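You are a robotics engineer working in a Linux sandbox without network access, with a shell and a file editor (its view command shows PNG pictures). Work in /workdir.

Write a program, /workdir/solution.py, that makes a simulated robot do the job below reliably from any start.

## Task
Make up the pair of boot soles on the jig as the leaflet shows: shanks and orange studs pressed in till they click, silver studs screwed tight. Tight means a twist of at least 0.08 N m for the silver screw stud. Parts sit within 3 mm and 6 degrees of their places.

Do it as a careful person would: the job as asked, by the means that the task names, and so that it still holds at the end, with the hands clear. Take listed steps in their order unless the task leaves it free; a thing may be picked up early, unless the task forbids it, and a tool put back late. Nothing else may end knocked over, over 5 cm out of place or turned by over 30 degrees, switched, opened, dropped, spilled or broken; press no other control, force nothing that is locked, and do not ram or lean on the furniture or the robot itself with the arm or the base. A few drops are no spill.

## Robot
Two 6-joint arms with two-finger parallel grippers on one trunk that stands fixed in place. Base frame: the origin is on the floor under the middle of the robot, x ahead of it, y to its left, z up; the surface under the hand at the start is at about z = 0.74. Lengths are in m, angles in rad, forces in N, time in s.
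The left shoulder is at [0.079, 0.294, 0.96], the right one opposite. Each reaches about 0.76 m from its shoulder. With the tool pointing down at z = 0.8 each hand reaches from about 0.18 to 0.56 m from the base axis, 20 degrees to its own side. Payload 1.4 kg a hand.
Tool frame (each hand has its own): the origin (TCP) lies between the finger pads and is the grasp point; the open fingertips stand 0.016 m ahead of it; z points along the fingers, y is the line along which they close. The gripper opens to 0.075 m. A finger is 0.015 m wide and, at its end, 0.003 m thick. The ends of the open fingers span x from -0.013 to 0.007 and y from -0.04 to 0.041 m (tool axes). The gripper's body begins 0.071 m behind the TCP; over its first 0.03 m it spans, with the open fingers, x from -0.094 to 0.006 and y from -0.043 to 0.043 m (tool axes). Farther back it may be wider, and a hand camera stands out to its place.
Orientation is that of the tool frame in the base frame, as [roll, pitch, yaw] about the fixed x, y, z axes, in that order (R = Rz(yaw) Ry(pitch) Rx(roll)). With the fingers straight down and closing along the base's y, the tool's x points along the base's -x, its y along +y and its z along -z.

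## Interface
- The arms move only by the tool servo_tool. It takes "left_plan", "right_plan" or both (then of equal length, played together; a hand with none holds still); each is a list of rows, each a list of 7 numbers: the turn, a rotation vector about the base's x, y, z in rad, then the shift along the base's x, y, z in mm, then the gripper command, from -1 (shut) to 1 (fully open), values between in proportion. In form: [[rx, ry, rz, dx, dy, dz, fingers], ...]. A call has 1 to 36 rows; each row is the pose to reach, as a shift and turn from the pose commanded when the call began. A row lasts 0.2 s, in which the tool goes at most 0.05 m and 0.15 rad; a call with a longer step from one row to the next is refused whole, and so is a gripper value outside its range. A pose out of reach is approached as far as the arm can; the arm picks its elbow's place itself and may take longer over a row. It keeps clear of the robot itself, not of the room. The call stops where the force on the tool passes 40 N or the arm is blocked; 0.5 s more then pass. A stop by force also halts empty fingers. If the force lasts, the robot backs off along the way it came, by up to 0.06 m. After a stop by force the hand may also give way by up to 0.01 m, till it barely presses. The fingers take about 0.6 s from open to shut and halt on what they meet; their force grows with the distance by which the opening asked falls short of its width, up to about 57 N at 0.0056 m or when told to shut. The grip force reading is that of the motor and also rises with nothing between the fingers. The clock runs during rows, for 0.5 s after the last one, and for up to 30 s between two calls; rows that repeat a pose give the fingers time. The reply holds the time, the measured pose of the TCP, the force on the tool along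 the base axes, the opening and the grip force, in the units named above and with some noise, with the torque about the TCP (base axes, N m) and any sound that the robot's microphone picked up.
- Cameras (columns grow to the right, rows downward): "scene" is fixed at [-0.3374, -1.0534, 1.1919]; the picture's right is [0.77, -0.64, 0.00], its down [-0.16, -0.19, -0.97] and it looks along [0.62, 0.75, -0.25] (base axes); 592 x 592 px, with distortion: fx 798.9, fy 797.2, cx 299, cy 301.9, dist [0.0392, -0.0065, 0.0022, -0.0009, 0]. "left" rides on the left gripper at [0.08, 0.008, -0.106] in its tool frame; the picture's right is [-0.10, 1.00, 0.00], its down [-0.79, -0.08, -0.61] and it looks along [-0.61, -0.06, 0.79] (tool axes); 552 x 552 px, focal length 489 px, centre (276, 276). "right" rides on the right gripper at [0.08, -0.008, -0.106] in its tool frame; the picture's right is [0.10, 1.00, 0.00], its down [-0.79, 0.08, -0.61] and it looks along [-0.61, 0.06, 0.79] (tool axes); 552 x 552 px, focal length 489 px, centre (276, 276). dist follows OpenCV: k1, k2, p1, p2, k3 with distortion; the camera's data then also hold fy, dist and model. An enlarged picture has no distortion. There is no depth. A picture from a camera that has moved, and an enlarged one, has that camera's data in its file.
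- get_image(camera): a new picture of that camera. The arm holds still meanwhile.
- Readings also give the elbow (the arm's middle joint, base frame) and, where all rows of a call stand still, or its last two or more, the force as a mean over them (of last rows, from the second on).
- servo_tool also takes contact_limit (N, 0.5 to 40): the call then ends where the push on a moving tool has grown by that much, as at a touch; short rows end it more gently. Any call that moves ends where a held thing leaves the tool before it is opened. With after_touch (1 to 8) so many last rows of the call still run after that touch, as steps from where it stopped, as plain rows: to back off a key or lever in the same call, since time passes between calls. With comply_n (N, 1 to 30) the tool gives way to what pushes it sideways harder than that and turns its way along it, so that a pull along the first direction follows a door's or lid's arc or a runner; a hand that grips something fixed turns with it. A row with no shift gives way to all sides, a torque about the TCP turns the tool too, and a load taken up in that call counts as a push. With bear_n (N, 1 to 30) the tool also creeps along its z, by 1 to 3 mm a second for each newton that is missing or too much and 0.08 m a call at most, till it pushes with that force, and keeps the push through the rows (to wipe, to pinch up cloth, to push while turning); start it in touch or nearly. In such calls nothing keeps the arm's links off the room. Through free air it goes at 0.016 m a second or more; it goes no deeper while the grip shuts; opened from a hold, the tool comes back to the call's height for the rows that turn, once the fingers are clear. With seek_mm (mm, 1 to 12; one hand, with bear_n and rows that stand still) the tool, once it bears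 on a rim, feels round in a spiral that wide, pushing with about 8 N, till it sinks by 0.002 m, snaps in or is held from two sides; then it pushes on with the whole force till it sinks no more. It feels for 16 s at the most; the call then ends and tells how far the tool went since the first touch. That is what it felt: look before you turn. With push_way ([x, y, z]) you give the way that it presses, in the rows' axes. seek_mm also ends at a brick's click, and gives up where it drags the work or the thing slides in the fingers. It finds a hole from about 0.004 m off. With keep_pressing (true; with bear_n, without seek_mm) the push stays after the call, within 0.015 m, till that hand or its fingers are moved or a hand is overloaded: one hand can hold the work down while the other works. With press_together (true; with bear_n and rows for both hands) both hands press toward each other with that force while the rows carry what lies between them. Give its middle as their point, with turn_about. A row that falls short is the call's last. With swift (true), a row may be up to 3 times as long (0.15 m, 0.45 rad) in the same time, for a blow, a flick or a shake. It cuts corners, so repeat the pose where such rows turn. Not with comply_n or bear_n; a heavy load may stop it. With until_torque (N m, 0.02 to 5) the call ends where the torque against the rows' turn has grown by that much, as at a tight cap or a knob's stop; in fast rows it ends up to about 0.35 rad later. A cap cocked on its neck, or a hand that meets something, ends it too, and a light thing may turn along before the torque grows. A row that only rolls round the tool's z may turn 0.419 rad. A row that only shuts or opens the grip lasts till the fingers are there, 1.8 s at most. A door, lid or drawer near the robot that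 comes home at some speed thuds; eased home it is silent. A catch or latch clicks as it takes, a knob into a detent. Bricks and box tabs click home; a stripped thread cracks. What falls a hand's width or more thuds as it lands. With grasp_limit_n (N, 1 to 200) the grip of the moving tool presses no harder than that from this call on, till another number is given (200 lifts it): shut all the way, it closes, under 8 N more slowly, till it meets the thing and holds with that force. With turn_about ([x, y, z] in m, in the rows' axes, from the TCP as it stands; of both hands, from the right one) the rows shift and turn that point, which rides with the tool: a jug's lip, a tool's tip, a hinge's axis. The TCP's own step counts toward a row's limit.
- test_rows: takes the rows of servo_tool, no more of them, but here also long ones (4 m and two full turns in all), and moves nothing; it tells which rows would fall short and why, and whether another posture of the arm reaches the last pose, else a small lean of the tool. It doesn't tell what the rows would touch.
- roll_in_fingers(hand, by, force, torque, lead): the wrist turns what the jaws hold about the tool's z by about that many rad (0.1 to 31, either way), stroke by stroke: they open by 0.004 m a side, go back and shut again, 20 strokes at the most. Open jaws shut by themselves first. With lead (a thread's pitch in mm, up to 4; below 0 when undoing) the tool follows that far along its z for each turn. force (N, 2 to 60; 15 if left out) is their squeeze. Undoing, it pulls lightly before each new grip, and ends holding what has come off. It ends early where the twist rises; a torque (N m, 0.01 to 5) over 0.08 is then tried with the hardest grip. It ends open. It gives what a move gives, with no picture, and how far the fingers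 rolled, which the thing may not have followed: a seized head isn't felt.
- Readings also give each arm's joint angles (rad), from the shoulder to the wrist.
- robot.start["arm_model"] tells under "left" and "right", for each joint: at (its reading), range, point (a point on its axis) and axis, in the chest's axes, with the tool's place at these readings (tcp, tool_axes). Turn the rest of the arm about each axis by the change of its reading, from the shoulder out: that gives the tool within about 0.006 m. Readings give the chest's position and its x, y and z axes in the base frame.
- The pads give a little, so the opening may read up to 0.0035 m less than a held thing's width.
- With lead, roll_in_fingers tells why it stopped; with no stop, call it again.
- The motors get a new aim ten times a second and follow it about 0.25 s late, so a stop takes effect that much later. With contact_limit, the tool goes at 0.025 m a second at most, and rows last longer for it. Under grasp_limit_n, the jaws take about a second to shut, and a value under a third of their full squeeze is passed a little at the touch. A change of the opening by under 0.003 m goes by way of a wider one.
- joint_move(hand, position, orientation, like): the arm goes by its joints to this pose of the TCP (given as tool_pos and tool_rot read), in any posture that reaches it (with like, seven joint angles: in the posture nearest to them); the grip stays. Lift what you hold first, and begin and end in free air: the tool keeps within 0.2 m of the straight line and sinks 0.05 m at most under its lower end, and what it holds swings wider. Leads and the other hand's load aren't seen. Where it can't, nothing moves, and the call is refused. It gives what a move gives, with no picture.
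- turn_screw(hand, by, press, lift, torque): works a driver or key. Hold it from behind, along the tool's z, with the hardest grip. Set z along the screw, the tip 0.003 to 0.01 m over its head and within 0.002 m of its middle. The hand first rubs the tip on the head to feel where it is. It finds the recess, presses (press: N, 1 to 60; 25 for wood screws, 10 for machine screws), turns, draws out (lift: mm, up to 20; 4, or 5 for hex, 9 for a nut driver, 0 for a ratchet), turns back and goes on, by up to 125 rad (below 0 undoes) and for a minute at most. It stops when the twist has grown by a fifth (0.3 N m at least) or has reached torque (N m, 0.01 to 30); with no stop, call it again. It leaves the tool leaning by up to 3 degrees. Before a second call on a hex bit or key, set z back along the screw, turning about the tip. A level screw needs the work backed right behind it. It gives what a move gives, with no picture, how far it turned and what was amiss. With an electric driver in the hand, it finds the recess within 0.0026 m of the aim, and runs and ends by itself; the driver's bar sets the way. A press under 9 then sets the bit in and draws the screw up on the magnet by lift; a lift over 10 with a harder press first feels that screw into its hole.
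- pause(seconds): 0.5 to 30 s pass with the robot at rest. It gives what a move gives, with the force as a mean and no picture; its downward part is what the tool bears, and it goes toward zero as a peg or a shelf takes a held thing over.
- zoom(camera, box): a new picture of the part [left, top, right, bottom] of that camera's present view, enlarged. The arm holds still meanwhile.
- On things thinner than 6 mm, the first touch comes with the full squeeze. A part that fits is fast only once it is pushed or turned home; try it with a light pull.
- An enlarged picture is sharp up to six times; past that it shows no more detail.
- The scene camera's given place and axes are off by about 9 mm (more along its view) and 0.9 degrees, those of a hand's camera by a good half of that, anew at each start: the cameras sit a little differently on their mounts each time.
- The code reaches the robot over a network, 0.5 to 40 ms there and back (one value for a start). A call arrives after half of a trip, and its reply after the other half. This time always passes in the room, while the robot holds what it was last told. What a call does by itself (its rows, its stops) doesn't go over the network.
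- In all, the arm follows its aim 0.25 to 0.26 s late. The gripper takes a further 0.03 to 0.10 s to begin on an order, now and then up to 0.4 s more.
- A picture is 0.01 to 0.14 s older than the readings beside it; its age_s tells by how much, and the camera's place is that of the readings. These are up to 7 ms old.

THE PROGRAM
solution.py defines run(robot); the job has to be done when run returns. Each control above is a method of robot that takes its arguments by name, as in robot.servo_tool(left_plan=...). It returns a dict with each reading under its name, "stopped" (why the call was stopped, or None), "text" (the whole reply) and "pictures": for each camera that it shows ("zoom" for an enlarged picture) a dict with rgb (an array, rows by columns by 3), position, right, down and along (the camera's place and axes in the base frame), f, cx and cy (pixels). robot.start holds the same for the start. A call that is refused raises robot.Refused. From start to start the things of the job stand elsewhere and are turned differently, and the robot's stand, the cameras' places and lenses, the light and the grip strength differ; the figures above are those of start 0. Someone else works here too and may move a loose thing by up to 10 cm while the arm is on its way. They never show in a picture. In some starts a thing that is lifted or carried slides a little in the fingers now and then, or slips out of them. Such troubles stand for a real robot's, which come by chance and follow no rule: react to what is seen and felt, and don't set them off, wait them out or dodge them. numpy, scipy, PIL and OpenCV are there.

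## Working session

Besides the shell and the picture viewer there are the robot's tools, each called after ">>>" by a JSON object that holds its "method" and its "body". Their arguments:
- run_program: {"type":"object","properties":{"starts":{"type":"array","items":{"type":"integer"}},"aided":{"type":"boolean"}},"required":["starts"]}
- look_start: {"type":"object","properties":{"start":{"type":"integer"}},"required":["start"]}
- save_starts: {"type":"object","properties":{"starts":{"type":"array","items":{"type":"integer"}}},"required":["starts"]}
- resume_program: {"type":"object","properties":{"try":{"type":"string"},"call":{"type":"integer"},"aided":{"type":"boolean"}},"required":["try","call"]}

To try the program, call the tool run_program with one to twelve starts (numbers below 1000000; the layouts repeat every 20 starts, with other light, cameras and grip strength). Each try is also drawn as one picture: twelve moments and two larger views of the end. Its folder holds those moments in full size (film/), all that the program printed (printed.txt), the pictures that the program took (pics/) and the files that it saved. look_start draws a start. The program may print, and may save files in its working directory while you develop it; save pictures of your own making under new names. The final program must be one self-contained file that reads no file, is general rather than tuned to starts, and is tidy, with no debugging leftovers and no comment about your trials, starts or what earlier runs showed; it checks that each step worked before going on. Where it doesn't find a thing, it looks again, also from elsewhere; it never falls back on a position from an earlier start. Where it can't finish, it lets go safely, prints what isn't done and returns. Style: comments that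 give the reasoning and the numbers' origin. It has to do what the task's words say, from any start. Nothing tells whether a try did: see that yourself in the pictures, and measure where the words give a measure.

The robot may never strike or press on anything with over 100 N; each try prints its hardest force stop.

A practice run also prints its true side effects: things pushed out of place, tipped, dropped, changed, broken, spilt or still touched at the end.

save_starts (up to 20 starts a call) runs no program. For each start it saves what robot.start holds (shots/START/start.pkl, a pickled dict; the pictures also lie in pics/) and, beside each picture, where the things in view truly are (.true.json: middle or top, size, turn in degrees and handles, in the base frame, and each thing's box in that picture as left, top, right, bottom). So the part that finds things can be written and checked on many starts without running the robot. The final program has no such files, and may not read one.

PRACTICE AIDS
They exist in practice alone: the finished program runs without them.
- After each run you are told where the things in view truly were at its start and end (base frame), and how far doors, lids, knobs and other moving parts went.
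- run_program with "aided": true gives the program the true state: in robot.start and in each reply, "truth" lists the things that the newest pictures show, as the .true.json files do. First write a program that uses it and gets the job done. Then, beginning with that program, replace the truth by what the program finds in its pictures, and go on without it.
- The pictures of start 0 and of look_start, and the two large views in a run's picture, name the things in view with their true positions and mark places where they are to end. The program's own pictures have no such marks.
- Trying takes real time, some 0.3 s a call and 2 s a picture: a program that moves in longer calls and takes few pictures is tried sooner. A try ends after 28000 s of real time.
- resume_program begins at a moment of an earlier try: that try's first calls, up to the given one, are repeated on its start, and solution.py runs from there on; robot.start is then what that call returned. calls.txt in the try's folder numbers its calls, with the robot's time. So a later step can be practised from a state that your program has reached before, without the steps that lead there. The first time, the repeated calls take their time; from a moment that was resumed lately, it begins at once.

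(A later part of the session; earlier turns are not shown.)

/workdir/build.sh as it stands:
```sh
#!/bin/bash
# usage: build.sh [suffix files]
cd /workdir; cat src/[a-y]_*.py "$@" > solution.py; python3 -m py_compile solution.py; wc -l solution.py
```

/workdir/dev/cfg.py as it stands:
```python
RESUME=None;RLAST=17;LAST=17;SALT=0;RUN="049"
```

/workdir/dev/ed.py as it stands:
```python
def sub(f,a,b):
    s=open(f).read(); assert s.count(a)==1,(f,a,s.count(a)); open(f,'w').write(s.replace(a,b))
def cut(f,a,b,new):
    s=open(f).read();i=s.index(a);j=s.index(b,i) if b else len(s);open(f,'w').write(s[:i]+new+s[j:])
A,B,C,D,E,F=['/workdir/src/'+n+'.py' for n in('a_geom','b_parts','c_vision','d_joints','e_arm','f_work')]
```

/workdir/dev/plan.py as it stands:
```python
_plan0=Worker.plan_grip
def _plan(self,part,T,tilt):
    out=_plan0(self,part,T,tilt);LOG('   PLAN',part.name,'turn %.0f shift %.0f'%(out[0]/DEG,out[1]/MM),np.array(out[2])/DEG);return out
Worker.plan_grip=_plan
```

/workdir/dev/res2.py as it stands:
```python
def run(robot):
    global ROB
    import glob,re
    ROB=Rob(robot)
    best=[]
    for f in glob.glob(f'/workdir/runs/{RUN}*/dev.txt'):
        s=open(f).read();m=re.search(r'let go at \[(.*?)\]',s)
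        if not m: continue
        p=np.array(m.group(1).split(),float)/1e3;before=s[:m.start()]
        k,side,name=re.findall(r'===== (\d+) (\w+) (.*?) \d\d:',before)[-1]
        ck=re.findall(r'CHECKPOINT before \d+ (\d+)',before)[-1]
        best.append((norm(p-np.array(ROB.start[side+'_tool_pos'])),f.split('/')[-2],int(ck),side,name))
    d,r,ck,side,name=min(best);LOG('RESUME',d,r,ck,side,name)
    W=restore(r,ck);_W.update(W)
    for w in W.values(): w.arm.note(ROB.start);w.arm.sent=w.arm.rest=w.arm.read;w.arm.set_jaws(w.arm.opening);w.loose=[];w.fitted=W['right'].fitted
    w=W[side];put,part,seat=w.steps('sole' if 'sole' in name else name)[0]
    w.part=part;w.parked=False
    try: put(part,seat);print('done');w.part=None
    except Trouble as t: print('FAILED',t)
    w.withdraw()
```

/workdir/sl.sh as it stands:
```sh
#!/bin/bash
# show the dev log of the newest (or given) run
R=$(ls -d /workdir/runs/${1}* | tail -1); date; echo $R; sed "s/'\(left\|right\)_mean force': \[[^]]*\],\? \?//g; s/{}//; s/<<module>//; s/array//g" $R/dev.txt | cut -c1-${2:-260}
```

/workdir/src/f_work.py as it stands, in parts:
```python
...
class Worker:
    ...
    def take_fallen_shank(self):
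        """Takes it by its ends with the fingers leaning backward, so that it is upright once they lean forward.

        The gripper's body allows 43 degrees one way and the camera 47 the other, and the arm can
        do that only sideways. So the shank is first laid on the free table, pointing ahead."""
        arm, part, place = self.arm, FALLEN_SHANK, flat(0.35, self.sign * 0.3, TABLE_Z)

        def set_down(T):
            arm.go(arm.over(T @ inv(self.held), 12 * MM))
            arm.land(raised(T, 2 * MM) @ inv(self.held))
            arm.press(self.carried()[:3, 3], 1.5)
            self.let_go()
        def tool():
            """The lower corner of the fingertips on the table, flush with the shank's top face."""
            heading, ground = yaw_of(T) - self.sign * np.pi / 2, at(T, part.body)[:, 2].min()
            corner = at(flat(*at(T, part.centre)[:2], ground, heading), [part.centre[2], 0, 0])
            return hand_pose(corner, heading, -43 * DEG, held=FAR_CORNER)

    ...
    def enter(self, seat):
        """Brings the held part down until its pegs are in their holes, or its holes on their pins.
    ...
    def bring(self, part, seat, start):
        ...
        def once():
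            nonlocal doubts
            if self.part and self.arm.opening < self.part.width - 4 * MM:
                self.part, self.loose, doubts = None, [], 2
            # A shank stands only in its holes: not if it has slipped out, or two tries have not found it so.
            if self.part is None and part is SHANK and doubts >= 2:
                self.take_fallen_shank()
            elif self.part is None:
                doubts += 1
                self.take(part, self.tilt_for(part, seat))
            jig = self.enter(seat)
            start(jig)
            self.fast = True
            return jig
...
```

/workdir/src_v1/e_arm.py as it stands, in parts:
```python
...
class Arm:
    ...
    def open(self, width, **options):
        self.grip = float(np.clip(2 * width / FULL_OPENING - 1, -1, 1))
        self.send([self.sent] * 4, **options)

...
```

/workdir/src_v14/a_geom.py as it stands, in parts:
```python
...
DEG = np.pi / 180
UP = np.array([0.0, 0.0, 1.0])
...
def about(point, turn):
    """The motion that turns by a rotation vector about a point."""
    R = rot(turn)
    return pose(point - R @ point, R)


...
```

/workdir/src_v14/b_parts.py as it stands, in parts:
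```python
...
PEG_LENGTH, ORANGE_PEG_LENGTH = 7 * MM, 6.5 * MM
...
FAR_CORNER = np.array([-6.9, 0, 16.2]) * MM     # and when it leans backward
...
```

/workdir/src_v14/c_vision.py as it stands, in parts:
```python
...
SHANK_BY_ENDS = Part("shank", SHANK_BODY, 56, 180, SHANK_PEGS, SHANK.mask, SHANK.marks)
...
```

```bash
cd /workdir; ./sl.sh 050_start40 200 | grep -v 'fits_on' | sed -n '18,100p'
```

```text
   PRESS (2,)  moved [-2.0 -0.1 -2.2] [-0.2 0.5 -0.0]
#9 pic 4 right ['see_loose', 'take'] 0.7s
   fit see_loose share 0.96 n 131 x [-1.0 -0.1 -0.0 0.0 0.2 0.1 -0.6] doubt [0.3 0.1 0.2 0.3 0.2 0.1] T [547.7 -139.0 739.2] [0.0 0.5 -1.6]
#10 t=234.0  right land<settle<take  (10, ([5.6, 2.7, 8.3])) -> [550.3 -139.0 762.4] F [-1.1, 0.0, 0.2] M [0.05, 0.03, 0.0] w 0.0316 0.0   1.5s
   LAND lead [0.7 -1.2 -6.8] [-0.5 0.1 -0.2] off [1.3 -1.2 0.6] [-0.2 0.1 -0.1]
#11 t=236.5  right land<settle<take  (10, ([-1.0, 0.4, -0.4])) -> [548.4 -139.2 761.0] F [-1.6, -1.0, 0.8] M [0.0, 0.0, 0.03] w 0.0316 0.1   1.3s
   LAND lead [1.0 -0.7 -6.4] [-0.4 0.2 -0.2] off [-0.5 -0.8 -0.8] [-0.2 -0.1 -0.1]
#12 t=237.8  right jaws<take<take_fallen_shank  (3, ([0.0, 0.0, 0.0])) -> [550.2 -138.6 761.0] F [-1.6, -1.5, 0.4] M [-0.05, 0.04, 0.03] w 0.0128 56.8   1.4s
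#13 t=242.8  right go<set_down<take_fallen_shank  (22, ([-200.6, -166.4, 17.3])) -> [348.2 -304.0 778.3] F [-0.6, -0.4, 0.1] M [0.03, 0.02, 0.01] w 0.0128 56.8   2.9s
#14 t=245.2  right land<set_down<take_fallen_shank  (9, ([4.5, 2.1, -16.1])) -> [351.1 -302.0 760.2] F [-1.0, 0.0, 0.3] M [0.02, 0.07, 0.06] w 0.0128 57.0   1.3s
   LAND lead [1.8 -1.6 -4.8] [-0.9 -0.0 -0.3] off [-1.5 -0.1 -2.0] [0.2 0.1 0.2]
#15 t=246.3  right press<set_down<take_fallen_shank  (3, ([-4.6, 0.0, -2.6])) -> [350.4 -301.6 759.7] F [0.5, -1.0, 1.3] M [0.01, 0.0, 0.01] w 0.0128 57.1   0.7s
   PRESS (1.5,)  moved [-0.7 0.4 -0.5] [-0.2 0.2 0.0]
#16 t=247.6  right jaws<let_go<set_down  (3, ([0.0, 0.0, 0.0])) -> [350.4 -301.4 759.7] F [-0.4, 0.2, 1.9] M [0.0, 0.03, 0.02] w 0.0254 0.0   0.6s
#17 t=249.2  right go<take_fallen_shank<once  (5, ([1.5, 2.1, 28.2])) -> [349.0 -300.2 784.2] F [-0.7, -0.7, -1.0] M [-0.02, -0.04, 0.06] w 0.0254 0.1   0.7s
#18 t=255.1  right go<take_fallen_shank<once  (26, ([-4.6, 4.2, 3.3])) -> [344.6 -295.9 791.3] F [-0.2, -0.6, -0.2] M [-0.01, 0.03, 0.03] w 0.0751 0.0   2.8s
#19 pic 5 right ['take_fallen_shank', 'once'] 0.8s
   fit take_fallen_shank share 0.61 n 90 x [-2.1 2.1 0.8 1.2 0.4 -0.7 0.9 0.0 0.0] doubt [0.1 0.1 1.1 1.6 1.7 0.3] T [347.8 -302.2 747.3] [-178.8 -1.0 -0.7]
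#20 t=258.1  right go<take_fallen_shank<once  (12, ([2.0, 2.7, -16.1])) -> [347.0 -293.8 775.0] F [-0.5, -0.7, 0.8] M [-0.02, 0.01, -0.02] w 0.0751 0.0   1.2s
#21 pic 6 right ['see_loose', 'take_fallen_shank'] 0.8s
   fit see_loose share 0.94 n 155 x [-0.1 0.1 -2.2 -0.4 -0.2 0.1 -0.1 0.0 0.0] doubt [0.1 0.1 0.7 0.9 0.9 0.2] T [347.8 -302.3 749.6] [-179.2 -0.9 -0.4]
#22 t=260.5  right land<settle<take_fallen_shank  (9, ([5.1, 3.7, -15.7])) -> [349.7 -292.2 765.4] F [-3.5, -2.3, 6.5] M [0.66, -0.17, 0.25] w 0.0746 0.1   1.0s
   LAND lead [2.3 0.4 -9.6] [-0.1 -0.9 0.6] off [-2.5 -2.0 6.1] [-0.2 0.6 -0.5]
#23 t=262.9  right land<settle<take_fallen_shank  (9, ([1.4, 1.3, -3.6])) -> [350.2 -291.3 766.3] F [-3.8, -3.1, 7.9] M [0.87, -0.27, 0.31] w 0.0745 0.0   1.0s
   LAND lead [3.5 1.1 -13.8] [0.4 -1.2 0.6] off [-1.9 -1.2 7.0] [-0.8 0.5 0.0]
#24 t=265.2  right land<settle<take_fallen_shank  (9, ([1.1, 0.7, -4.2])) -> [350.2 -292.0 765.9] F [-5.8, -2.6, 11.0] M [1.21, -0.41, 0.54] w 0.0747 0.0   1.6s
   LAND lead [4.6 2.2 -17.7] [0.8 -1.6 0.4] off [-1.9 -1.9 6.6] [-0.7 0.7 0.3]
#25 t=267.6  right land<settle<take_fallen_shank  (9, ([1.1, 1.2, -3.9])) -> [349.8 -291.7 766.0] F [-6.6, -1.0, 14.6] M [1.31, -0.32, 0.45] w 0.0748 0.0   1.0s
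   LAND lead [6.0 3.2 -21.7] [1.4 -1.9 0.5] off [-2.3 -1.6 6.7] [-1.0 0.5 -0.2]
#26 pic 7 right ['see_loose', 'take_fallen_shank'] 0.7s
   fit see_loose share 0.97 n 168 x [1.1 0.6 0.7 -0.5 -0.1 0.2 -0.6 0.0 0.0] doubt [0.1 0.1 0.6 0.9 0.9 0.2] T [348.9 -302.9 748.8] [-179.7 -0.6 -0.2]
#27 t=270.0  right land<settle<take_fallen_shank  (9, ([2.5, 0.4, -7.7])) -> [350.9 -291.8 767.3] F [-9.1, -1.9, 17.0] M [1.82, -0.72, 0.8] w 0.0743 0.1   1.0s
   LAND lead [7.4 3.8 -28.7] [2.5 -2.3 0.4] off [-2.3 -1.1 11.6] [-1.9 0.6 0.3]
#28 t=272.4  right land<settle<take_fallen_shank  (9, ([1.4, 0.7, -7.0])) -> [351.1 -292.2 765.8] F [-9.6, -2.0, 22.1] M [2.21, -0.85, 1.01] w 0.0742 0.1   1.1s
   LAND lead [8.7 4.7 -34.8] [3.2 -2.6 0.3] off [-2.1 -1.5 10.1] [-1.1 0.6 0.2]
#29 t=274.7  right land<settle<take_fallen_shank  (9, ([1.3, 0.9, -6.1])) -> [351.3 -292.3 765.5] F [-12.3, -1.7, 25.0] M [2.63, -1.04, 1.24] w 0.0737 0.1   1.0s
   LAND lead [9.8 5.7 -40.7] [3.9 -3.0 0.1] off [-1.9 -1.6 9.8] [-1.2 0.6 0.2]
#30 t=277.1  right land<settle<take_fallen_shank  (9, ([1.1, 1.0, -5.9])) -> [351.2 -291.8 765.6] F [-13.6, -2.2, 28.8] M [3.02, -1.21, 1.37] w 0.0738 0.1   1.0s
   LAND lead [11.1 6.3 -46.6] [4.8 -3.3 0.0] off [-2.0 -1.1 9.9] [-1.5 0.5 0.2]
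#31 t=278.2  right press<take_fallen_shank<once  (3, ([-1.2, 0.9, -2.8])) -> [351.1 -291.4 765.3] F [-12.7, -2.7, 28.9] M [3.09, -1.04, 1.19] w 0.0741 0.0   1.1s
   PRESS (1,)  moved [-0.1 0.4 -0.3] [0.1 0.0 -0.1]
#32 pic 8 right ['see_loose', 'take_fallen_shank'] 0.4s
   fit see_loose share 0.27 n 47 x [-1.3 -1.3 -0.4 0.6 0.1 0.5 1.2 0.0 0.0] doubt [0.3 0.3 1.7 1.0 1.0 0.3] T [347.6 -301.6 749.2] [-179.1 0.1 -0.4]
PRINT Trying again: the shank is no longer where it was seen.
#33 t=281.0  right go<search<locate  (11, ([-10.5, -7.7, 75.2])) -> [351.0 -290.6 789.3] F [1.3, 0.2, -1.4] M [0.0, -0.06, -0.01] w 0.0752 0.0   1.2s
#34 t=286.5  right go<search<locate  (24, ([131.4, -26.8, 111.4])) -> [481.9 -319.6 907.7] F [-0.4, 0.2, -0.2] M [-0.01, 0.03, 0.0] w 0.0752 0.1   2.1s
#35 pic 9 right ['search', 'locate'] 0.7s
#36 t=289.5  right go<search<locate  (10, ([-47.9, 16.0, 0.1])) -> [434.8 -301.8 905.6] F [0.3, 0.1, 0.6] M [-0.01, 0.06, 0.01] w 0.0752 0.1   1.2s
#37 pic 10 right ['search', 'locate'] 0.7s
#38 t=292.7  right go<search<locate  (11, ([100.3, -0.0, 1.2])) -> [532.9 -302.8 907.5] F [-0.6, -0.1, 0.4] M [0.01, 0.02, 0.06] w 0.0752 0.1   1.4s
#39 pic 11 right ['search', 'locate'] 1.1s
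#40 t=296.0  right go<search<locate  (12, ([-100.9, -101.1, -1.2])) -> [433.4 -402.7 905.8] F [-0.1, -0.6, 0.1] M [0.0, 0.04, 0.04] w 0.0752 0.1   1.3s
#41 pic 12 right ['search', 'locate'] 0.7s
#42 t=299.2  right go<search<locate  (11, ([100.3, 0.1, 1.0])) -> [533.2 -403.6 906.9] F [-1.1, -0.1, 0.8] M [0.05, 0.0, 0.04] w 0.0752 0.1   1.2s
#43 pic 13 right ['search', 'locate'] 0.7s
#44 t=302.8  right go<search<locate  (14, ([-99.5, 222.5, -0.5])) -> [434.3 -180.3 908.2] F [0.7, -0.2, -0.1] M [0.03, 0.03, 0.0] w 0.0752 0.0   1.4s
#45 pic 14 right ['search', 'locate'] 0.7s
#46 t=306.0  right go<search<locate  (11, ([100.2, -0.1, 1.2])) -> [534.5 -180.3 908.3] F [0.6, -0.6, -0.3] M [0.03, 0.0, 0.04] w 0.0752 0.1   1.3s
#47 pic 15 right ['search', 'locate'] 0.7s
#48 t=309.6  right go<search<locate  (14, ([-200.3, -121.3, -1.5])) -> [334.0 -302.6 904.5] F [0.7, -0.1, 0.6] M [-0.02, 0.03, 0.01] w 0.0752 0.1   1.5s
#49 pic 16 right ['search', 'locate'] 1.1s
   PLAN fallen shank turn 0 shift 0 [25.0 -0.0 -0.0]
#50 t=313.6  right go<take<take_fallen_shank  (11, ([7.5, -5.4, -115.4])) -> [342.9 -305.4 789.4] F [-0.9, -0.2, 0.4] M [-0.01, 0.04, 0.04] w 0.0313 0.0   1.6s
#51 pic 17 right ['see_loose', 'take'] 0.8s
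   fit see_loose share 0.93 n 127 x [-1.1 -0.4 -0.0 1.6 -3.8 0.2 -0.6] doubt [2.3 0.2 1.9 1.1 1.0 0.2] T [346.3 -299.4 740.6] [1.2 2.0 0.5]
#52 pic 18 right ['see_loose', 'take'] 0.5s
   fit see_loose share 0.94 n 128 x [0.0 -0.0 -0.0 0.0 -0.0 0.0 -0.6] doubt [0.7 0.1 0.7 0.3 0.3 0.1] T [346.3 -299.4 740.5] [1.2 2.0 0.5]
#53 t=316.1  right land<take<take_fallen_shank  (9, ([4.7, 4.0, -25.9])) -> [345.7 -302.1 762.0] F [-0.5, -0.8, 0.2] M [0.01, 0.01, 0.01] w 0.0313 0.0   1.0s
   LAND lead [0.7 -2.0 -4.9] [-0.7 0.2 -0.2] off [-1.9 -0.6 -1.4] [0.0 0.4 0.2]
#54 pic 19 right ['see_loose', 'take'] 0.7s
   fit see_loose share 0.93 n 126 x [-0.6 -0.2 0.1 -0.0 -0.2 0.0 -0.9] doubt [0.8 0.1 0.6 0.3 0.2 0.1] T [345.7 -299.6 740.6] [1.2 1.8 0.6]
#55 t=318.7  right land<settle<take  (10, ([0.5, 0.2, -0.6])) -> [346.6 -301.6 762.5] F [-1.5, -0.4, 0.8] M [0.01, 0.04, 0.05] w 0.0313 0.0   1.1s
   LAND lead [0.9 -2.0 -5.2] [-0.7 0.1 -0.3] off [-0.3 0.1 0.5] [0.0 0.1 0.1]
#56 t=320.0  right jaws<take<take_fallen_shank  (3, ([0.0, 0.0, 0.0])) -> [347.2 -301.7 762.5] F [-1.2, 0.4, 0.9] M [0.01, -0.02, 0.03] w 0.0129 56.5   0.7s
#57 t=322.8  right go<set_down<take_fallen_shank  (11, ([-0.4, -2.0, 16.3])) -> [346.2 -303.9 777.9] F [-0.4, -0.9, 0.7] M [-0.01, 0.03, 0.02] w 0.0129 57.0   1.6s
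#58 t=325.1  right land<set_down<take_fallen_shank  (9, ([4.7, 2.0, -14.5])) -> [349.0 -302.3 763.4] F [-1.2, -0.7, 0.0] M [0.01, 0.04, 0.03] w 0.0129 56.4   1.4s
   LAND lead [2.2 -1.5 -4.5] [-0.6 0.1 -0.4] off [-1.8 -0.4 0.0] [0.1 0.0 0.3]
#59 t=326.3  right press<set_down<take_fallen_shank  (3, ([-4.7, 0.0, -2.6])) -> [348.9 -301.8 763.3] F [0.6, 0.4, 0.6] M [0.01, 0.01, 0.06] w 0.0129 57.2   0.8s
   PRESS (1.5,)  moved [-0.1 0.5 -0.1] [0.0 0.1 -0.3]
#60 t=327.4  right jaws<let_go<set_down  (3, ([0.0, 0.0, 0.0])) -> [347.9 -301.9 762.5] F [-0.5, 1.2, 1.4] M [0.04, 0.0, 0.03] w 0.0261 0.0   1.2s
#61 t=328.9  right go<take_fallen_shank<once  (5, ([0.7, 1.7, 28.4])) -> [345.3 -300.7 787.1] F [0.4, -0.5, -1.3] M [-0.03, -0.06, 0.01] w 0.0261 0.1   0.7s
#62 t=334.8  right go<take_fallen_shank<once  (26, ([-2.1, 4.7, 0.5])) -> [343.4 -295.5 789.8] F [-0.4, -0.8, 0.9] M [-0.03, 0.02, 0.01] w 0.075 0.1   2.5s
#63 pic 20 right ['take_fallen_shank', 'once'] 0.7s
```

```bash
cd /workdir; cat > /tmp/e.py <<'EOF'
exec(open('dev/ed.py').read())
sub(F,"The gripper's body allows 43 degrees one way","The gripper's body allows 36 degrees one way")
sub(F,"heading, -43 * DEG, held=FAR_CORNER)","heading, -36 * DEG, held=FAR_CORNER)")
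sub(F,"""            jig = self.enter(seat)
""","""            lean = self.sign * 7 * DEG * (self.part is SHANK_BY_ENDS)       # what the hand cannot right, the holes do
            jig = self.enter(seat @ about(-UP * PEG_LENGTH, [lean, 0, 0]))
""")
EOF
python3 /tmp/e.py; ./build.sh dev/harness.py dev/cfg.py dev/real.py dev/plan.py dev/res2.py
```

```text
1784 solution.py
```

>>> {"method": "resume_program", "body": {"try": "049_start40", "call": 117}}

```text
start 40: the program ran to its end; ended at 387 s after 93 calls; force stops 0; side effects: none; picture: runs/051_start40/film.png
truly, at the start (base frame, m): left boot sole middle [0.575, 0.362, 0.757], turned -92.0 degrees; right boot sole middle [0.552, -0.437, 0.757], turned -84.0 degrees; yellow clamp bar middle [0.645, -0.313, 0.758], turned -86.0 degrees; black shank middle [0.616, 0.234, 0.754], turned 0.0 degrees; orange stud middle [0.521, 0.209, 0.756], turned -90.0 degrees; orange stud middle [0.52, 0.259, 0.756], turned -90.0 degrees; orange stud middle [0.566, 0.209, 0.756], turned -90.0 degrees; orange stud middle [0.565, 0.259, 0.756], turned -90.0 degrees; silver screw stud middle [0.476, 0.208, 0.757], turned -90.0 degrees; silver screw stud middle [0.475, 0.258, 0.757], turned -90.0 degrees; black shank middle [0.584, -0.306, 0.754], turned 4.0 degrees; orange stud middle [0.488, -0.288, 0.756], turned -86.0 degrees; orange stud middle [0.491, -0.337, 0.756], turned -86.0 degrees; orange stud middle [0.533, -0.285, 0.756], turned -86.0 degrees; orange stud middle [0.536, -0.335, 0.756], turned -86.0 degrees; silver screw stud middle [0.443, -0.29, 0.757], turned -86.0 degrees
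truly, at the end (base frame, m): left boot sole middle [0.567, 0.069, 0.756], turned -90.0 degrees; right boot sole middle [0.567, -0.039, 0.756], turned -90.0 degrees; yellow clamp bar middle [0.511, 0.015, 0.766], turned 90.0 degrees; black shank middle [0.616, 0.234, 0.754], turned 0.0 degrees; orange stud middle [0.521, 0.209, 0.756], turned -90.0 degrees; orange stud middle [0.52, 0.259, 0.756], turned -90.0 degrees; orange stud middle [0.566, 0.209, 0.756], turned -90.0 degrees; orange stud middle [0.565, 0.259, 0.756], turned -90.0 degrees; silver screw stud middle [0.476, 0.208, 0.757], turned -90.0 degrees; silver screw stud middle [0.475, 0.258, 0.757], turned -90.0 degrees; black shank middle [0.561, -0.042, 0.762], turned 90.0 degrees; orange stud middle [0.488, -0.288, 0.756], turned -86.0 degrees; orange stud middle [0.491, -0.337, 0.756], turned -86.0 degrees; orange stud middle [0.533, -0.285, 0.756], turned -86.0 degrees; orange stud middle [0.536, -0.335, 0.756], turned -86.0 degrees; silver screw stud middle [0.443, -0.29, 0.757], turned -86.0 degrees
Trying again: the shank lay on its back.
done
```

```bash
cd /workdir; ./sl.sh 051_start40 190 | grep -v 'fits_on' | sed -n '30,125p' | sed 's/doubt \[[^]]*\]//'
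```

```text
#16 t=246.3  right go<take_fallen_shank<once  (4, ([0.2, 1.8, 27.9])) -> [350.9 -299.3 784.9] F [0.6, -0.2, 0.6] M [-0.05, 0.06, -0.02] w 0.0256 0.0   0.9s
#17 t=252.0  right go<take_fallen_shank<once  (25, ([-5.9, 1.4, 3.7])) -> [344.5 -299.4 793.0] F [-0.9, -0.6, 1.4] M [-0.01, 0.04, -0.01] w 0.075 0.0   3.5s
#18 pic 5 right ['take_fallen_shank', 'once'] 0.9s
   fit take_fallen_shank share 1.00 n 147 x [-1.3 0.9 2.2 0.1 -0.4 -0.2 1.4 0.0 0.0]  T [348.8 -300.9 745.9] [-179.9 -0.3 0.7]
#19 t=255.0  right go<take_fallen_shank<once  (12, ([3.0, 3.9, -17.5])) -> [348.9 -295.9 774.8] F [-0.7, -0.1, 1.2] M [0.02, 0.04, 0.01] w 0.075 0.1   1.8s
#20 pic 6 right ['see_loose', 'take_fallen_shank'] 1.1s
   fit see_loose share 0.98 n 159 x [-0.0 -0.0 -0.2 -0.0 -0.1 0.1 1.5 0.0 0.0]  T [348.8 -300.8 746.1] [-179.9 -0.1 0.9]
#21 t=257.4  right land<settle<take_fallen_shank  (9, ([4.6, 5.0, -18.1])) -> [352.5 -289.9 757.4] F [-0.6, -1.5, 1.4] M [0.04, 0.05, -0.03] w 0.075 0.0   1.4s
   LAND lead [0.8 -0.4 -6.6] [-0.2 -0.6 0.3] off [-0.9 1.0 0.7] [-0.2 0.1 0.1]
#22 t=260.0  right land<settle<take_fallen_shank  (10, ([0.6, -0.6, -0.4])) -> [352.2 -290.4 757.4] F [-1.8, 0.0, 3.0] M [0.06, 0.05, -0.03] w 0.075 0.0   1.5s
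   LAND lead [1.5 -0.6 -7.0] [-0.2 -0.5 0.2] off [-1.2 0.5 0.7] [-0.0 -0.1 0.1]
#23 t=262.5  right land<settle<take_fallen_shank  (10, ([0.7, -0.3, -0.4])) -> [354.2 -291.0 757.7] F [-1.7, -0.1, 1.3] M [0.04, -0.02, -0.03] w 0.075 0.1   1.4s
   LAND lead [1.1 -0.5 -7.6] [-0.1 -0.5 0.3] off [0.8 -0.2 1.0] [-0.1 -0.1 -0.1]
#24 pic 7 right ['see_loose', 'take_fallen_shank'] 0.8s
   fit see_loose share 0.75 n 138 x [-0.3 1.2 -0.9 0.6 -0.0 0.2 1.2 0.0 0.0]  T [348.5 -302.0 747.1] [-179.3 0.2 0.9]
#25 t=265.0  right land<settle<take_fallen_shank  (9, ([-0.7, -1.1, -2.7])) -> [352.4 -292.8 757.2] F [-2.0, -0.4, 5.3] M [0.12, -0.02, -0.06] w 0.0749 0.0   1.4s
   LAND lead [1.5 -0.1 -9.2] [0.2 -0.5 0.3] off [-0.8 -0.8 2.6] [-0.5 0.1 -0.0]
#26 t=267.3  right land<settle<take_fallen_shank  (9, ([0.5, 0.5, -1.6])) -> [353.2 -291.9 757.0] F [-3.2, -1.3, 6.8] M [0.07, 0.17, -0.12] w 0.075 0.0   1.4s
   LAND lead [1.5 -0.1 -10.7] [0.3 -0.6 0.3] off [0.0 0.1 2.4] [-0.3 0.0 -0.0]
#27 t=269.7  right land<settle<take_fallen_shank  (9, ([-0.0, -0.1, -1.5])) -> [353.2 -293.2 757.1] F [-1.3, 0.3, 4.3] M [0.12, -0.07, 0.03] w 0.0749 0.1   1.4s
   LAND lead [1.5 0.6 -12.2] [0.5 -0.6 0.3] off [-0.0 -1.2 2.5] [-0.3 0.1 0.1]
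#28 t=272.0  right land<settle<take_fallen_shank  (9, ([-0.0, 0.7, -1.5])) -> [352.6 -292.4 757.1] F [-1.8, -0.2, 4.2] M [0.09, 0.08, -0.09] w 0.075 0.1   2.0s
   LAND lead [1.9 0.8 -13.7] [0.6 -0.7 0.2] off [-0.6 -0.4 2.5] [-0.3 0.1 0.1]
#29 t=273.1  right press<take_fallen_shank<once  (3, ([-1.4, 0.9, -2.6])) -> [353.3 -292.6 756.7] F [-1.1, 1.0, 5.1] M [0.06, -0.13, -0.01] w 0.0749 0.1   0.7s
   PRESS (1,)  moved [0.7 -0.2 -0.4] [-0.2 -0.0 -0.4]
#30 pic 8 right ['see_loose', 'take_fallen_shank'] 0.8s
#31 t=274.1  right look<see_loose<take_fallen_shank  (2, ([0.0, 0.0, 0.0])) -> [353.2 -292.6 756.7] F [0.2, 1.3, 5.8] M [0.09, -0.13, 0.03] w 0.0749 0.1   0.5s
#32 pic 9 right ['see_loose', 'take_fallen_shank'] 0.6s
#33 t=275.0  right look<see_loose<take_fallen_shank  (2, ([0.0, 0.0, 0.0])) -> [353.2 -292.6 756.7] F [-0.8, 1.6, 6.2] M [0.07, -0.07, -0.02] w 0.0749 0.0   0.6s
#34 pic 10 right ['see_loose', 'take_fallen_shank'] 0.6s
   fit see_loose share 0.74 n 137 x [0.7 -0.1 0.7 0.6 -0.0 -0.0 1.2 0.0 0.0]  T [349.2 -301.9 746.4] [-178.8 0.2 1.0]
#35 t=276.4  right jaws<take_fallen_shank<once  (3, ([0.0, 0.0, 0.0])) -> [354.7 -291.8 756.7] F [-1.0, 1.2, 5.6] M [0.04, -0.02, -0.03] w 0.0546 57.2   1.1s
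#36 t=283.1  right go<set_down<take_fallen_shank  (30, ([-2.9, -29.5, 27.1])) -> [349.4 -319.9 772.4] F [0.1, -0.2, 0.4] M [-0.02, 0.02, 0.01] w 0.0546 56.9   5.9s
#37 t=285.4  right land<set_down<take_fallen_shank  (9, ([4.6, 3.1, -15.6])) -> [352.3 -316.1 756.6] F [-0.1, 0.6, 0.7] M [-0.01, 0.03, -0.01] w 0.0546 56.7   2.0s
   LAND lead [1.9 -1.0 -5.4] [0.7 -0.9 0.7] off [-1.8 0.8 -0.3] [-0.5 -0.3 -0.1]
#38 t=286.6  right press<set_down<take_fallen_shank  (3, ([-1.5, -1.4, -2.6])) -> [351.9 -316.3 755.3] F [0.1, 0.1, 0.9] M [0.02, 0.0, -0.01] w 0.0546 56.4   1.5s
   PRESS (1.5,)  moved [-0.4 -0.2 -1.3] [-0.1 0.4 -0.0]
#39 t=287.9  right jaws<let_go<set_down  (3, ([0.0, 0.0, 0.0])) -> [351.9 -316.7 755.3] F [-1.2, 0.7, 0.0] M [0.01, 0.0, 0.02] w 0.0676 0.1   0.9s
PRINT Trying again: the shank lay on its back.
   PLAN fallen shank turn 0 shift 0 [25.0 -0.0 -0.0]
#40 t=289.4  right go<take<take_fallen_shank  (5, ([-1.6, 1.5, 28.7])) -> [350.6 -315.6 779.2] F [0.9, -1.3, -2.2] M [-0.04, -0.03, 0.0] w 0.0676 0.0   0.9s
#41 t=294.9  right go<take<take_fallen_shank  (24, ([-7.5, 7.9, 8.6])) -> [344.5 -307.0 792.2] F [-0.1, -0.8, 0.7] M [0.01, 0.03, 0.03] w 0.0317 0.1   3.2s
#42 pic 11 right ['see_loose', 'take'] 0.9s
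   fit see_loose share 0.88 n 115 x [0.1 3.4 -3.7 7.5 0.3 -0.7 -0.5]  T [350.1 -308.4 744.2] [-89.5 -0.4 -0.7]
#43 pic 12 right ['see_loose', 'take'] 0.6s
   fit see_loose share 0.87 n 114 x [0.1 0.1 0.0 0.0 0.0 -0.0 -0.5]  T [350.2 -308.4 744.1] [-89.4 -0.4 -0.8]
#44 t=297.6  right land<take<take_fallen_shank  (10, ([6.7, 0.9, -29.2])) -> [350.1 -306.3 762.1] F [0.4, -1.0, 0.3] M [0.01, 0.01, 0.04] w 0.0317 0.0   1.6s
   LAND lead [0.6 -1.7 -5.6] [-0.8 0.1 -0.4] off [-1.1 -0.2 -0.9] [-0.0 0.1 -0.2]
#45 pic 13 right ['see_loose', 'take'] 0.8s
   fit see_loose share 0.90 n 118 x [0.3 -0.2 -0.1 -0.0 0.0 0.1 -0.5]  T [350.4 -308.5 744.3] [-89.5 -0.3 -0.7]
#46 t=300.3  right land<settle<take  (10, ([0.9, 0.0, -0.8])) -> [349.4 -306.9 759.2] F [-0.2, 0.0, 0.7] M [0.01, 0.03, 0.03] w 0.0317 0.0   1.5s
   LAND lead [1.8 -1.3 -4.2] [-0.8 0.1 -0.2] off [-2.0 -0.7 -2.4] [-0.0 0.0 -0.3]
#47 t=302.8  right land<settle<take  (10, ([1.2, 0.4, 1.4])) -> [351.7 -306.2 762.2] F [-1.0, -0.3, -0.2] M [-0.01, 0.0, 0.02] w 0.0317 0.2   1.4s
   LAND lead [1.7 -1.3 -4.5] [-0.7 0.2 -0.2] off [0.3 0.0 0.6] [-0.1 -0.1 0.0]
#48 t=304.1  right jaws<take<take_fallen_shank  (3, ([0.0, 0.0, 0.0])) -> [352.2 -306.1 762.3] F [-0.5, -1.5, 1.4] M [0.01, 0.02, 0.05] w 0.0077 57.0   1.6s
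#49 t=306.9  right go<set_down<take_fallen_shank  (11, ([-4.9, 1.9, 18.8])) -> [348.0 -303.1 783.0] F [0.9, 0.2, 0.5] M [0.03, 0.06, -0.02] w 0.0077 56.8   2.1s
#50 t=309.3  right land<set_down<take_fallen_shank  (9, ([4.0, 1.2, -16.7])) -> [351.0 -302.5 764.1] F [-1.2, -0.8, 0.7] M [0.0, 0.05, 0.04] w 0.0077 56.8   1.7s
   LAND lead [1.0 -2.2 -5.4] [-0.6 0.2 -0.4] off [-1.0 -0.6 -2.1] [0.1 0.1 0.1]
#51 t=310.4  right press<set_down<take_fallen_shank  (3, ([-4.6, 0.0, -2.6])) -> [348.8 -302.5 763.2] F [-0.8, -0.2, 0.2] M [0.01, 0.0, 0.01] w 0.0077 57.0   1.1s
   PRESS (1.5,)  moved [-2.2 -0.0 -0.9] [0.0 0.5 -0.3]
#52 t=311.7  right jaws<let_go<set_down  (3, ([0.0, 0.0, 0.0])) -> [348.8 -302.4 763.2] F [-0.3, -0.8, -0.3] M [0.02, -0.03, 0.01] w 0.0259 0.1   0.7s
#53 t=313.2  right go<take_fallen_shank<once  (5, ([1.1, 1.9, 28.4])) -> [348.2 -302.3 788.7] F [2.9, -0.7, -2.0] M [-0.03, 0.06, 0.0] w 0.0259 0.0   0.9s
#54 t=318.9  right go<take_fallen_shank<once  (25, ([-2.7, 3.0, 0.7])) -> [344.2 -300.1 792.8] F [-1.4, -1.0, 1.3] M [-0.02, 0.03, 0.02] w 0.075 0.1   2.9s
#55 pic 14 right ['take_fallen_shank', 'once'] 1.1s
   fit take_fallen_shank share 0.71 n 120 x [-5.3 0.2 -3.1 -2.8 -0.4 -0.2 0.2 -0.3 -0.6]  T [344.7 -307.4 746.2] [-92.8 -0.5 0.2]
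   fit take_fallen_shank share 0.54 n 91 x [5.3 1.5 3.0 -0.1 -0.4 -0.2 0.8 0.0 0.0]  T [344.7 -298.7 744.7] [-0.6 127.3 -127.0]
#56 t=322.0  right go<take_fallen_shank<once  (12, ([-1.1, 1.7, -15.5])) -> [344.2 -297.8 776.2] F [-1.0, -0.4, -0.7] M [0.0, -0.01, 0.01] w 0.075 0.1   1.6s
#57 pic 15 right ['see_loose', 'take_fallen_shank'] 0.8s
   fit see_loose share 0.84 n 120 x [0.1 2.1 0.9 -1.4 0.1 0.1 1.7 0.0 0.0]  T [344.8 -306.6 744.1] [-94.2 -0.3 0.2]
#58 t=324.4  right land<settle<take_fallen_shank  (9, ([5.3, 5.4, -20.0])) -> [348.3 -292.7 757.6] F [-2.3, -1.0, 2.6] M [0.08, -0.09, 0.0] w 0.0749 0.0   1.3s
   LAND lead [1.5 0.2 -6.5] [-0.4 -0.6 0.6] off [-1.1 -0.3 1.4] [-0.1 0.4 0.1]
#59 t=327.0  right land<settle<take_fallen_shank  (10, ([0.7, 0.2, -0.8])) -> [349.1 -290.9 757.3] F [-3.2, -1.1, 4.5] M [0.1, -0.04, 0.0] w 0.0749 0.0   1.3s
   LAND lead [1.6 -0.7 -7.1] [-0.3 -0.6 0.5] off [-0.3 1.4 1.1] [-0.1 0.1 0.2]
#60 t=329.6  right land<settle<take_fallen_shank  (10, ([0.2, -0.8, -0.6])) -> [348.9 -292.8 757.6] F [-3.2, -0.8, 2.8] M [0.12, -0.1, 0.05] w 0.0747 0.0   1.4s
   LAND lead [2.0 -0.4 -7.9] [-0.2 -0.8 0.3] off [-0.5 -0.5 1.4] [-0.2 0.4 0.3]
#61 t=332.1  right land<settle<take_fallen_shank  (10, ([0.3, 0.3, -0.8])) -> [350.1 -292.5 757.6] F [-1.4, -0.4, 3.7] M [0.08, 0.07, -0.05] w 0.0751 0.0   1.4s
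   LAND lead [1.6 -0.3 -8.7] [-0.2 -0.8 0.3] off [0.7 -0.2 1.3] [0.0 -0.1 0.1]
#62 pic 16 right ['see_loose', 'take_fallen_shank'] 0.8s
   fit see_loose share 0.56 n 93 x [-0.1 -3.0 -0.2 0.0 0.2 0.1 0.1 0.0 0.0]  T [344.7 -306.6 747.1] [-94.2 -0.1 0.1]
#63 t=334.8  right land<settle<take_fallen_shank  (10, ([-0.5, 0.1, -0.8])) -> [349.7 -293.1 757.4] F [-1.8, -0.9, 4.0] M [0.06, -0.09, 0.03] w 0.075 0.1   1.4s
   LAND lead [1.4 0.2 -9.4] [-0.1 -0.8 0.3] off [0.3 -0.7 1.1] [-0.2 0.1 0.0]
#64 t=337.4  right land<settle<take_fallen_shank  (10, ([-0.2, 0.4, -0.7])) -> [348.7 -292.8 757.4] F [-2.5, -0.3, 3.3] M [0.07, -0.06, -0.02] w 0.075 0.1   1.3s
   LAND lead [1.8 0.4 -10.1] [0.2 -0.8 0.4] off [-0.7 -0.4 1.2] [-0.6 0.1 -0.2]
#65 t=340.0  right land<settle<take_fallen_shank  (10, ([0.4, 0.3, -0.7])) -> [350.1 -291.6 757.3] F [0.8, 1.4, 2.4] M [-0.01, 0.11, -0.09] w 0.0751 0.1   1.9s
   LAND lead [1.3 -0.0 -10.7] [0.3 -0.8 0.3] off [0.7 0.7 1.0] [-0.1 -0.2 0.1]
#66 t=342.6  right land<settle<take_fallen_shank  (10, ([-0.4, -0.4, -0.6])) -> [348.9 -292.3 757.4] F [-1.7, -0.7, 5.1] M [0.1, 0.01, -0.07] w 0.0751 0.2   1.4s
   LAND lead [1.6 -0.1 -11.4] [0.4 -0.8 0.2] off [-0.5 0.0 1.1] [-0.3 0.1 0.2]
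#67 t=343.7  right press<take_fallen_shank<once  (3, ([-1.4, 0.9, -2.6])) -> [348.9 -292.1 757.1] F [-1.4, -0.7, 5.0] M [0.11, -0.07, -0.02] w 0.075 0.1   0.7s
   PRESS (1,)  moved [0.0 0.2 -0.3] [-0.1 -0.0 0.1]
#68 pic 17 right ['see_loose', 'take_fallen_shank'] 0.8s
   fit see_loose share 0.55 n 92 x [-0.1 -0.0 1.0 -0.0 -0.3 -0.1 0.0 0.0 0.0]  T [344.5 -305.6 747.0] [-94.3 -0.3 0.3]
#69 t=345.3  right jaws<take_fallen_shank<once  (3, ([0.0, 0.0, 0.0])) -> [348.9 -292.2 757.1] F [-0.8, 0.7, 4.1] M [0.03, 0.05, -0.01] w 0.0548 57.0   1.2s
#70 t=351.8  right go<enter<once  (29, ([209.7, 235.8, 49.2])) -> [558.2 -55.2 798.9] F [-2.0, -0.4, 1.6] M [-0.01, 0.03, 0.02] w 0.0548 57.2   4.8s
#71 pic 18 right ['see_work', 'enter'] 1.0s
   fit measure share 0.12 n 21 x [-0.3 0.2 -0.4 0.1 -0.6 -0.1 0.0 -1.0 -0.3]  T [551.9 -45.4 785.1] [-6.5 -0.4 0.1]
   fit measure share 1.00 n 176 x [-0.0 -0.4 -2.3 -0.3 0.1 -0.1 0.4 -1.3 -1.4]  T [552.2 -46.2 783.3] [-7.0 0.4 0.1]
```

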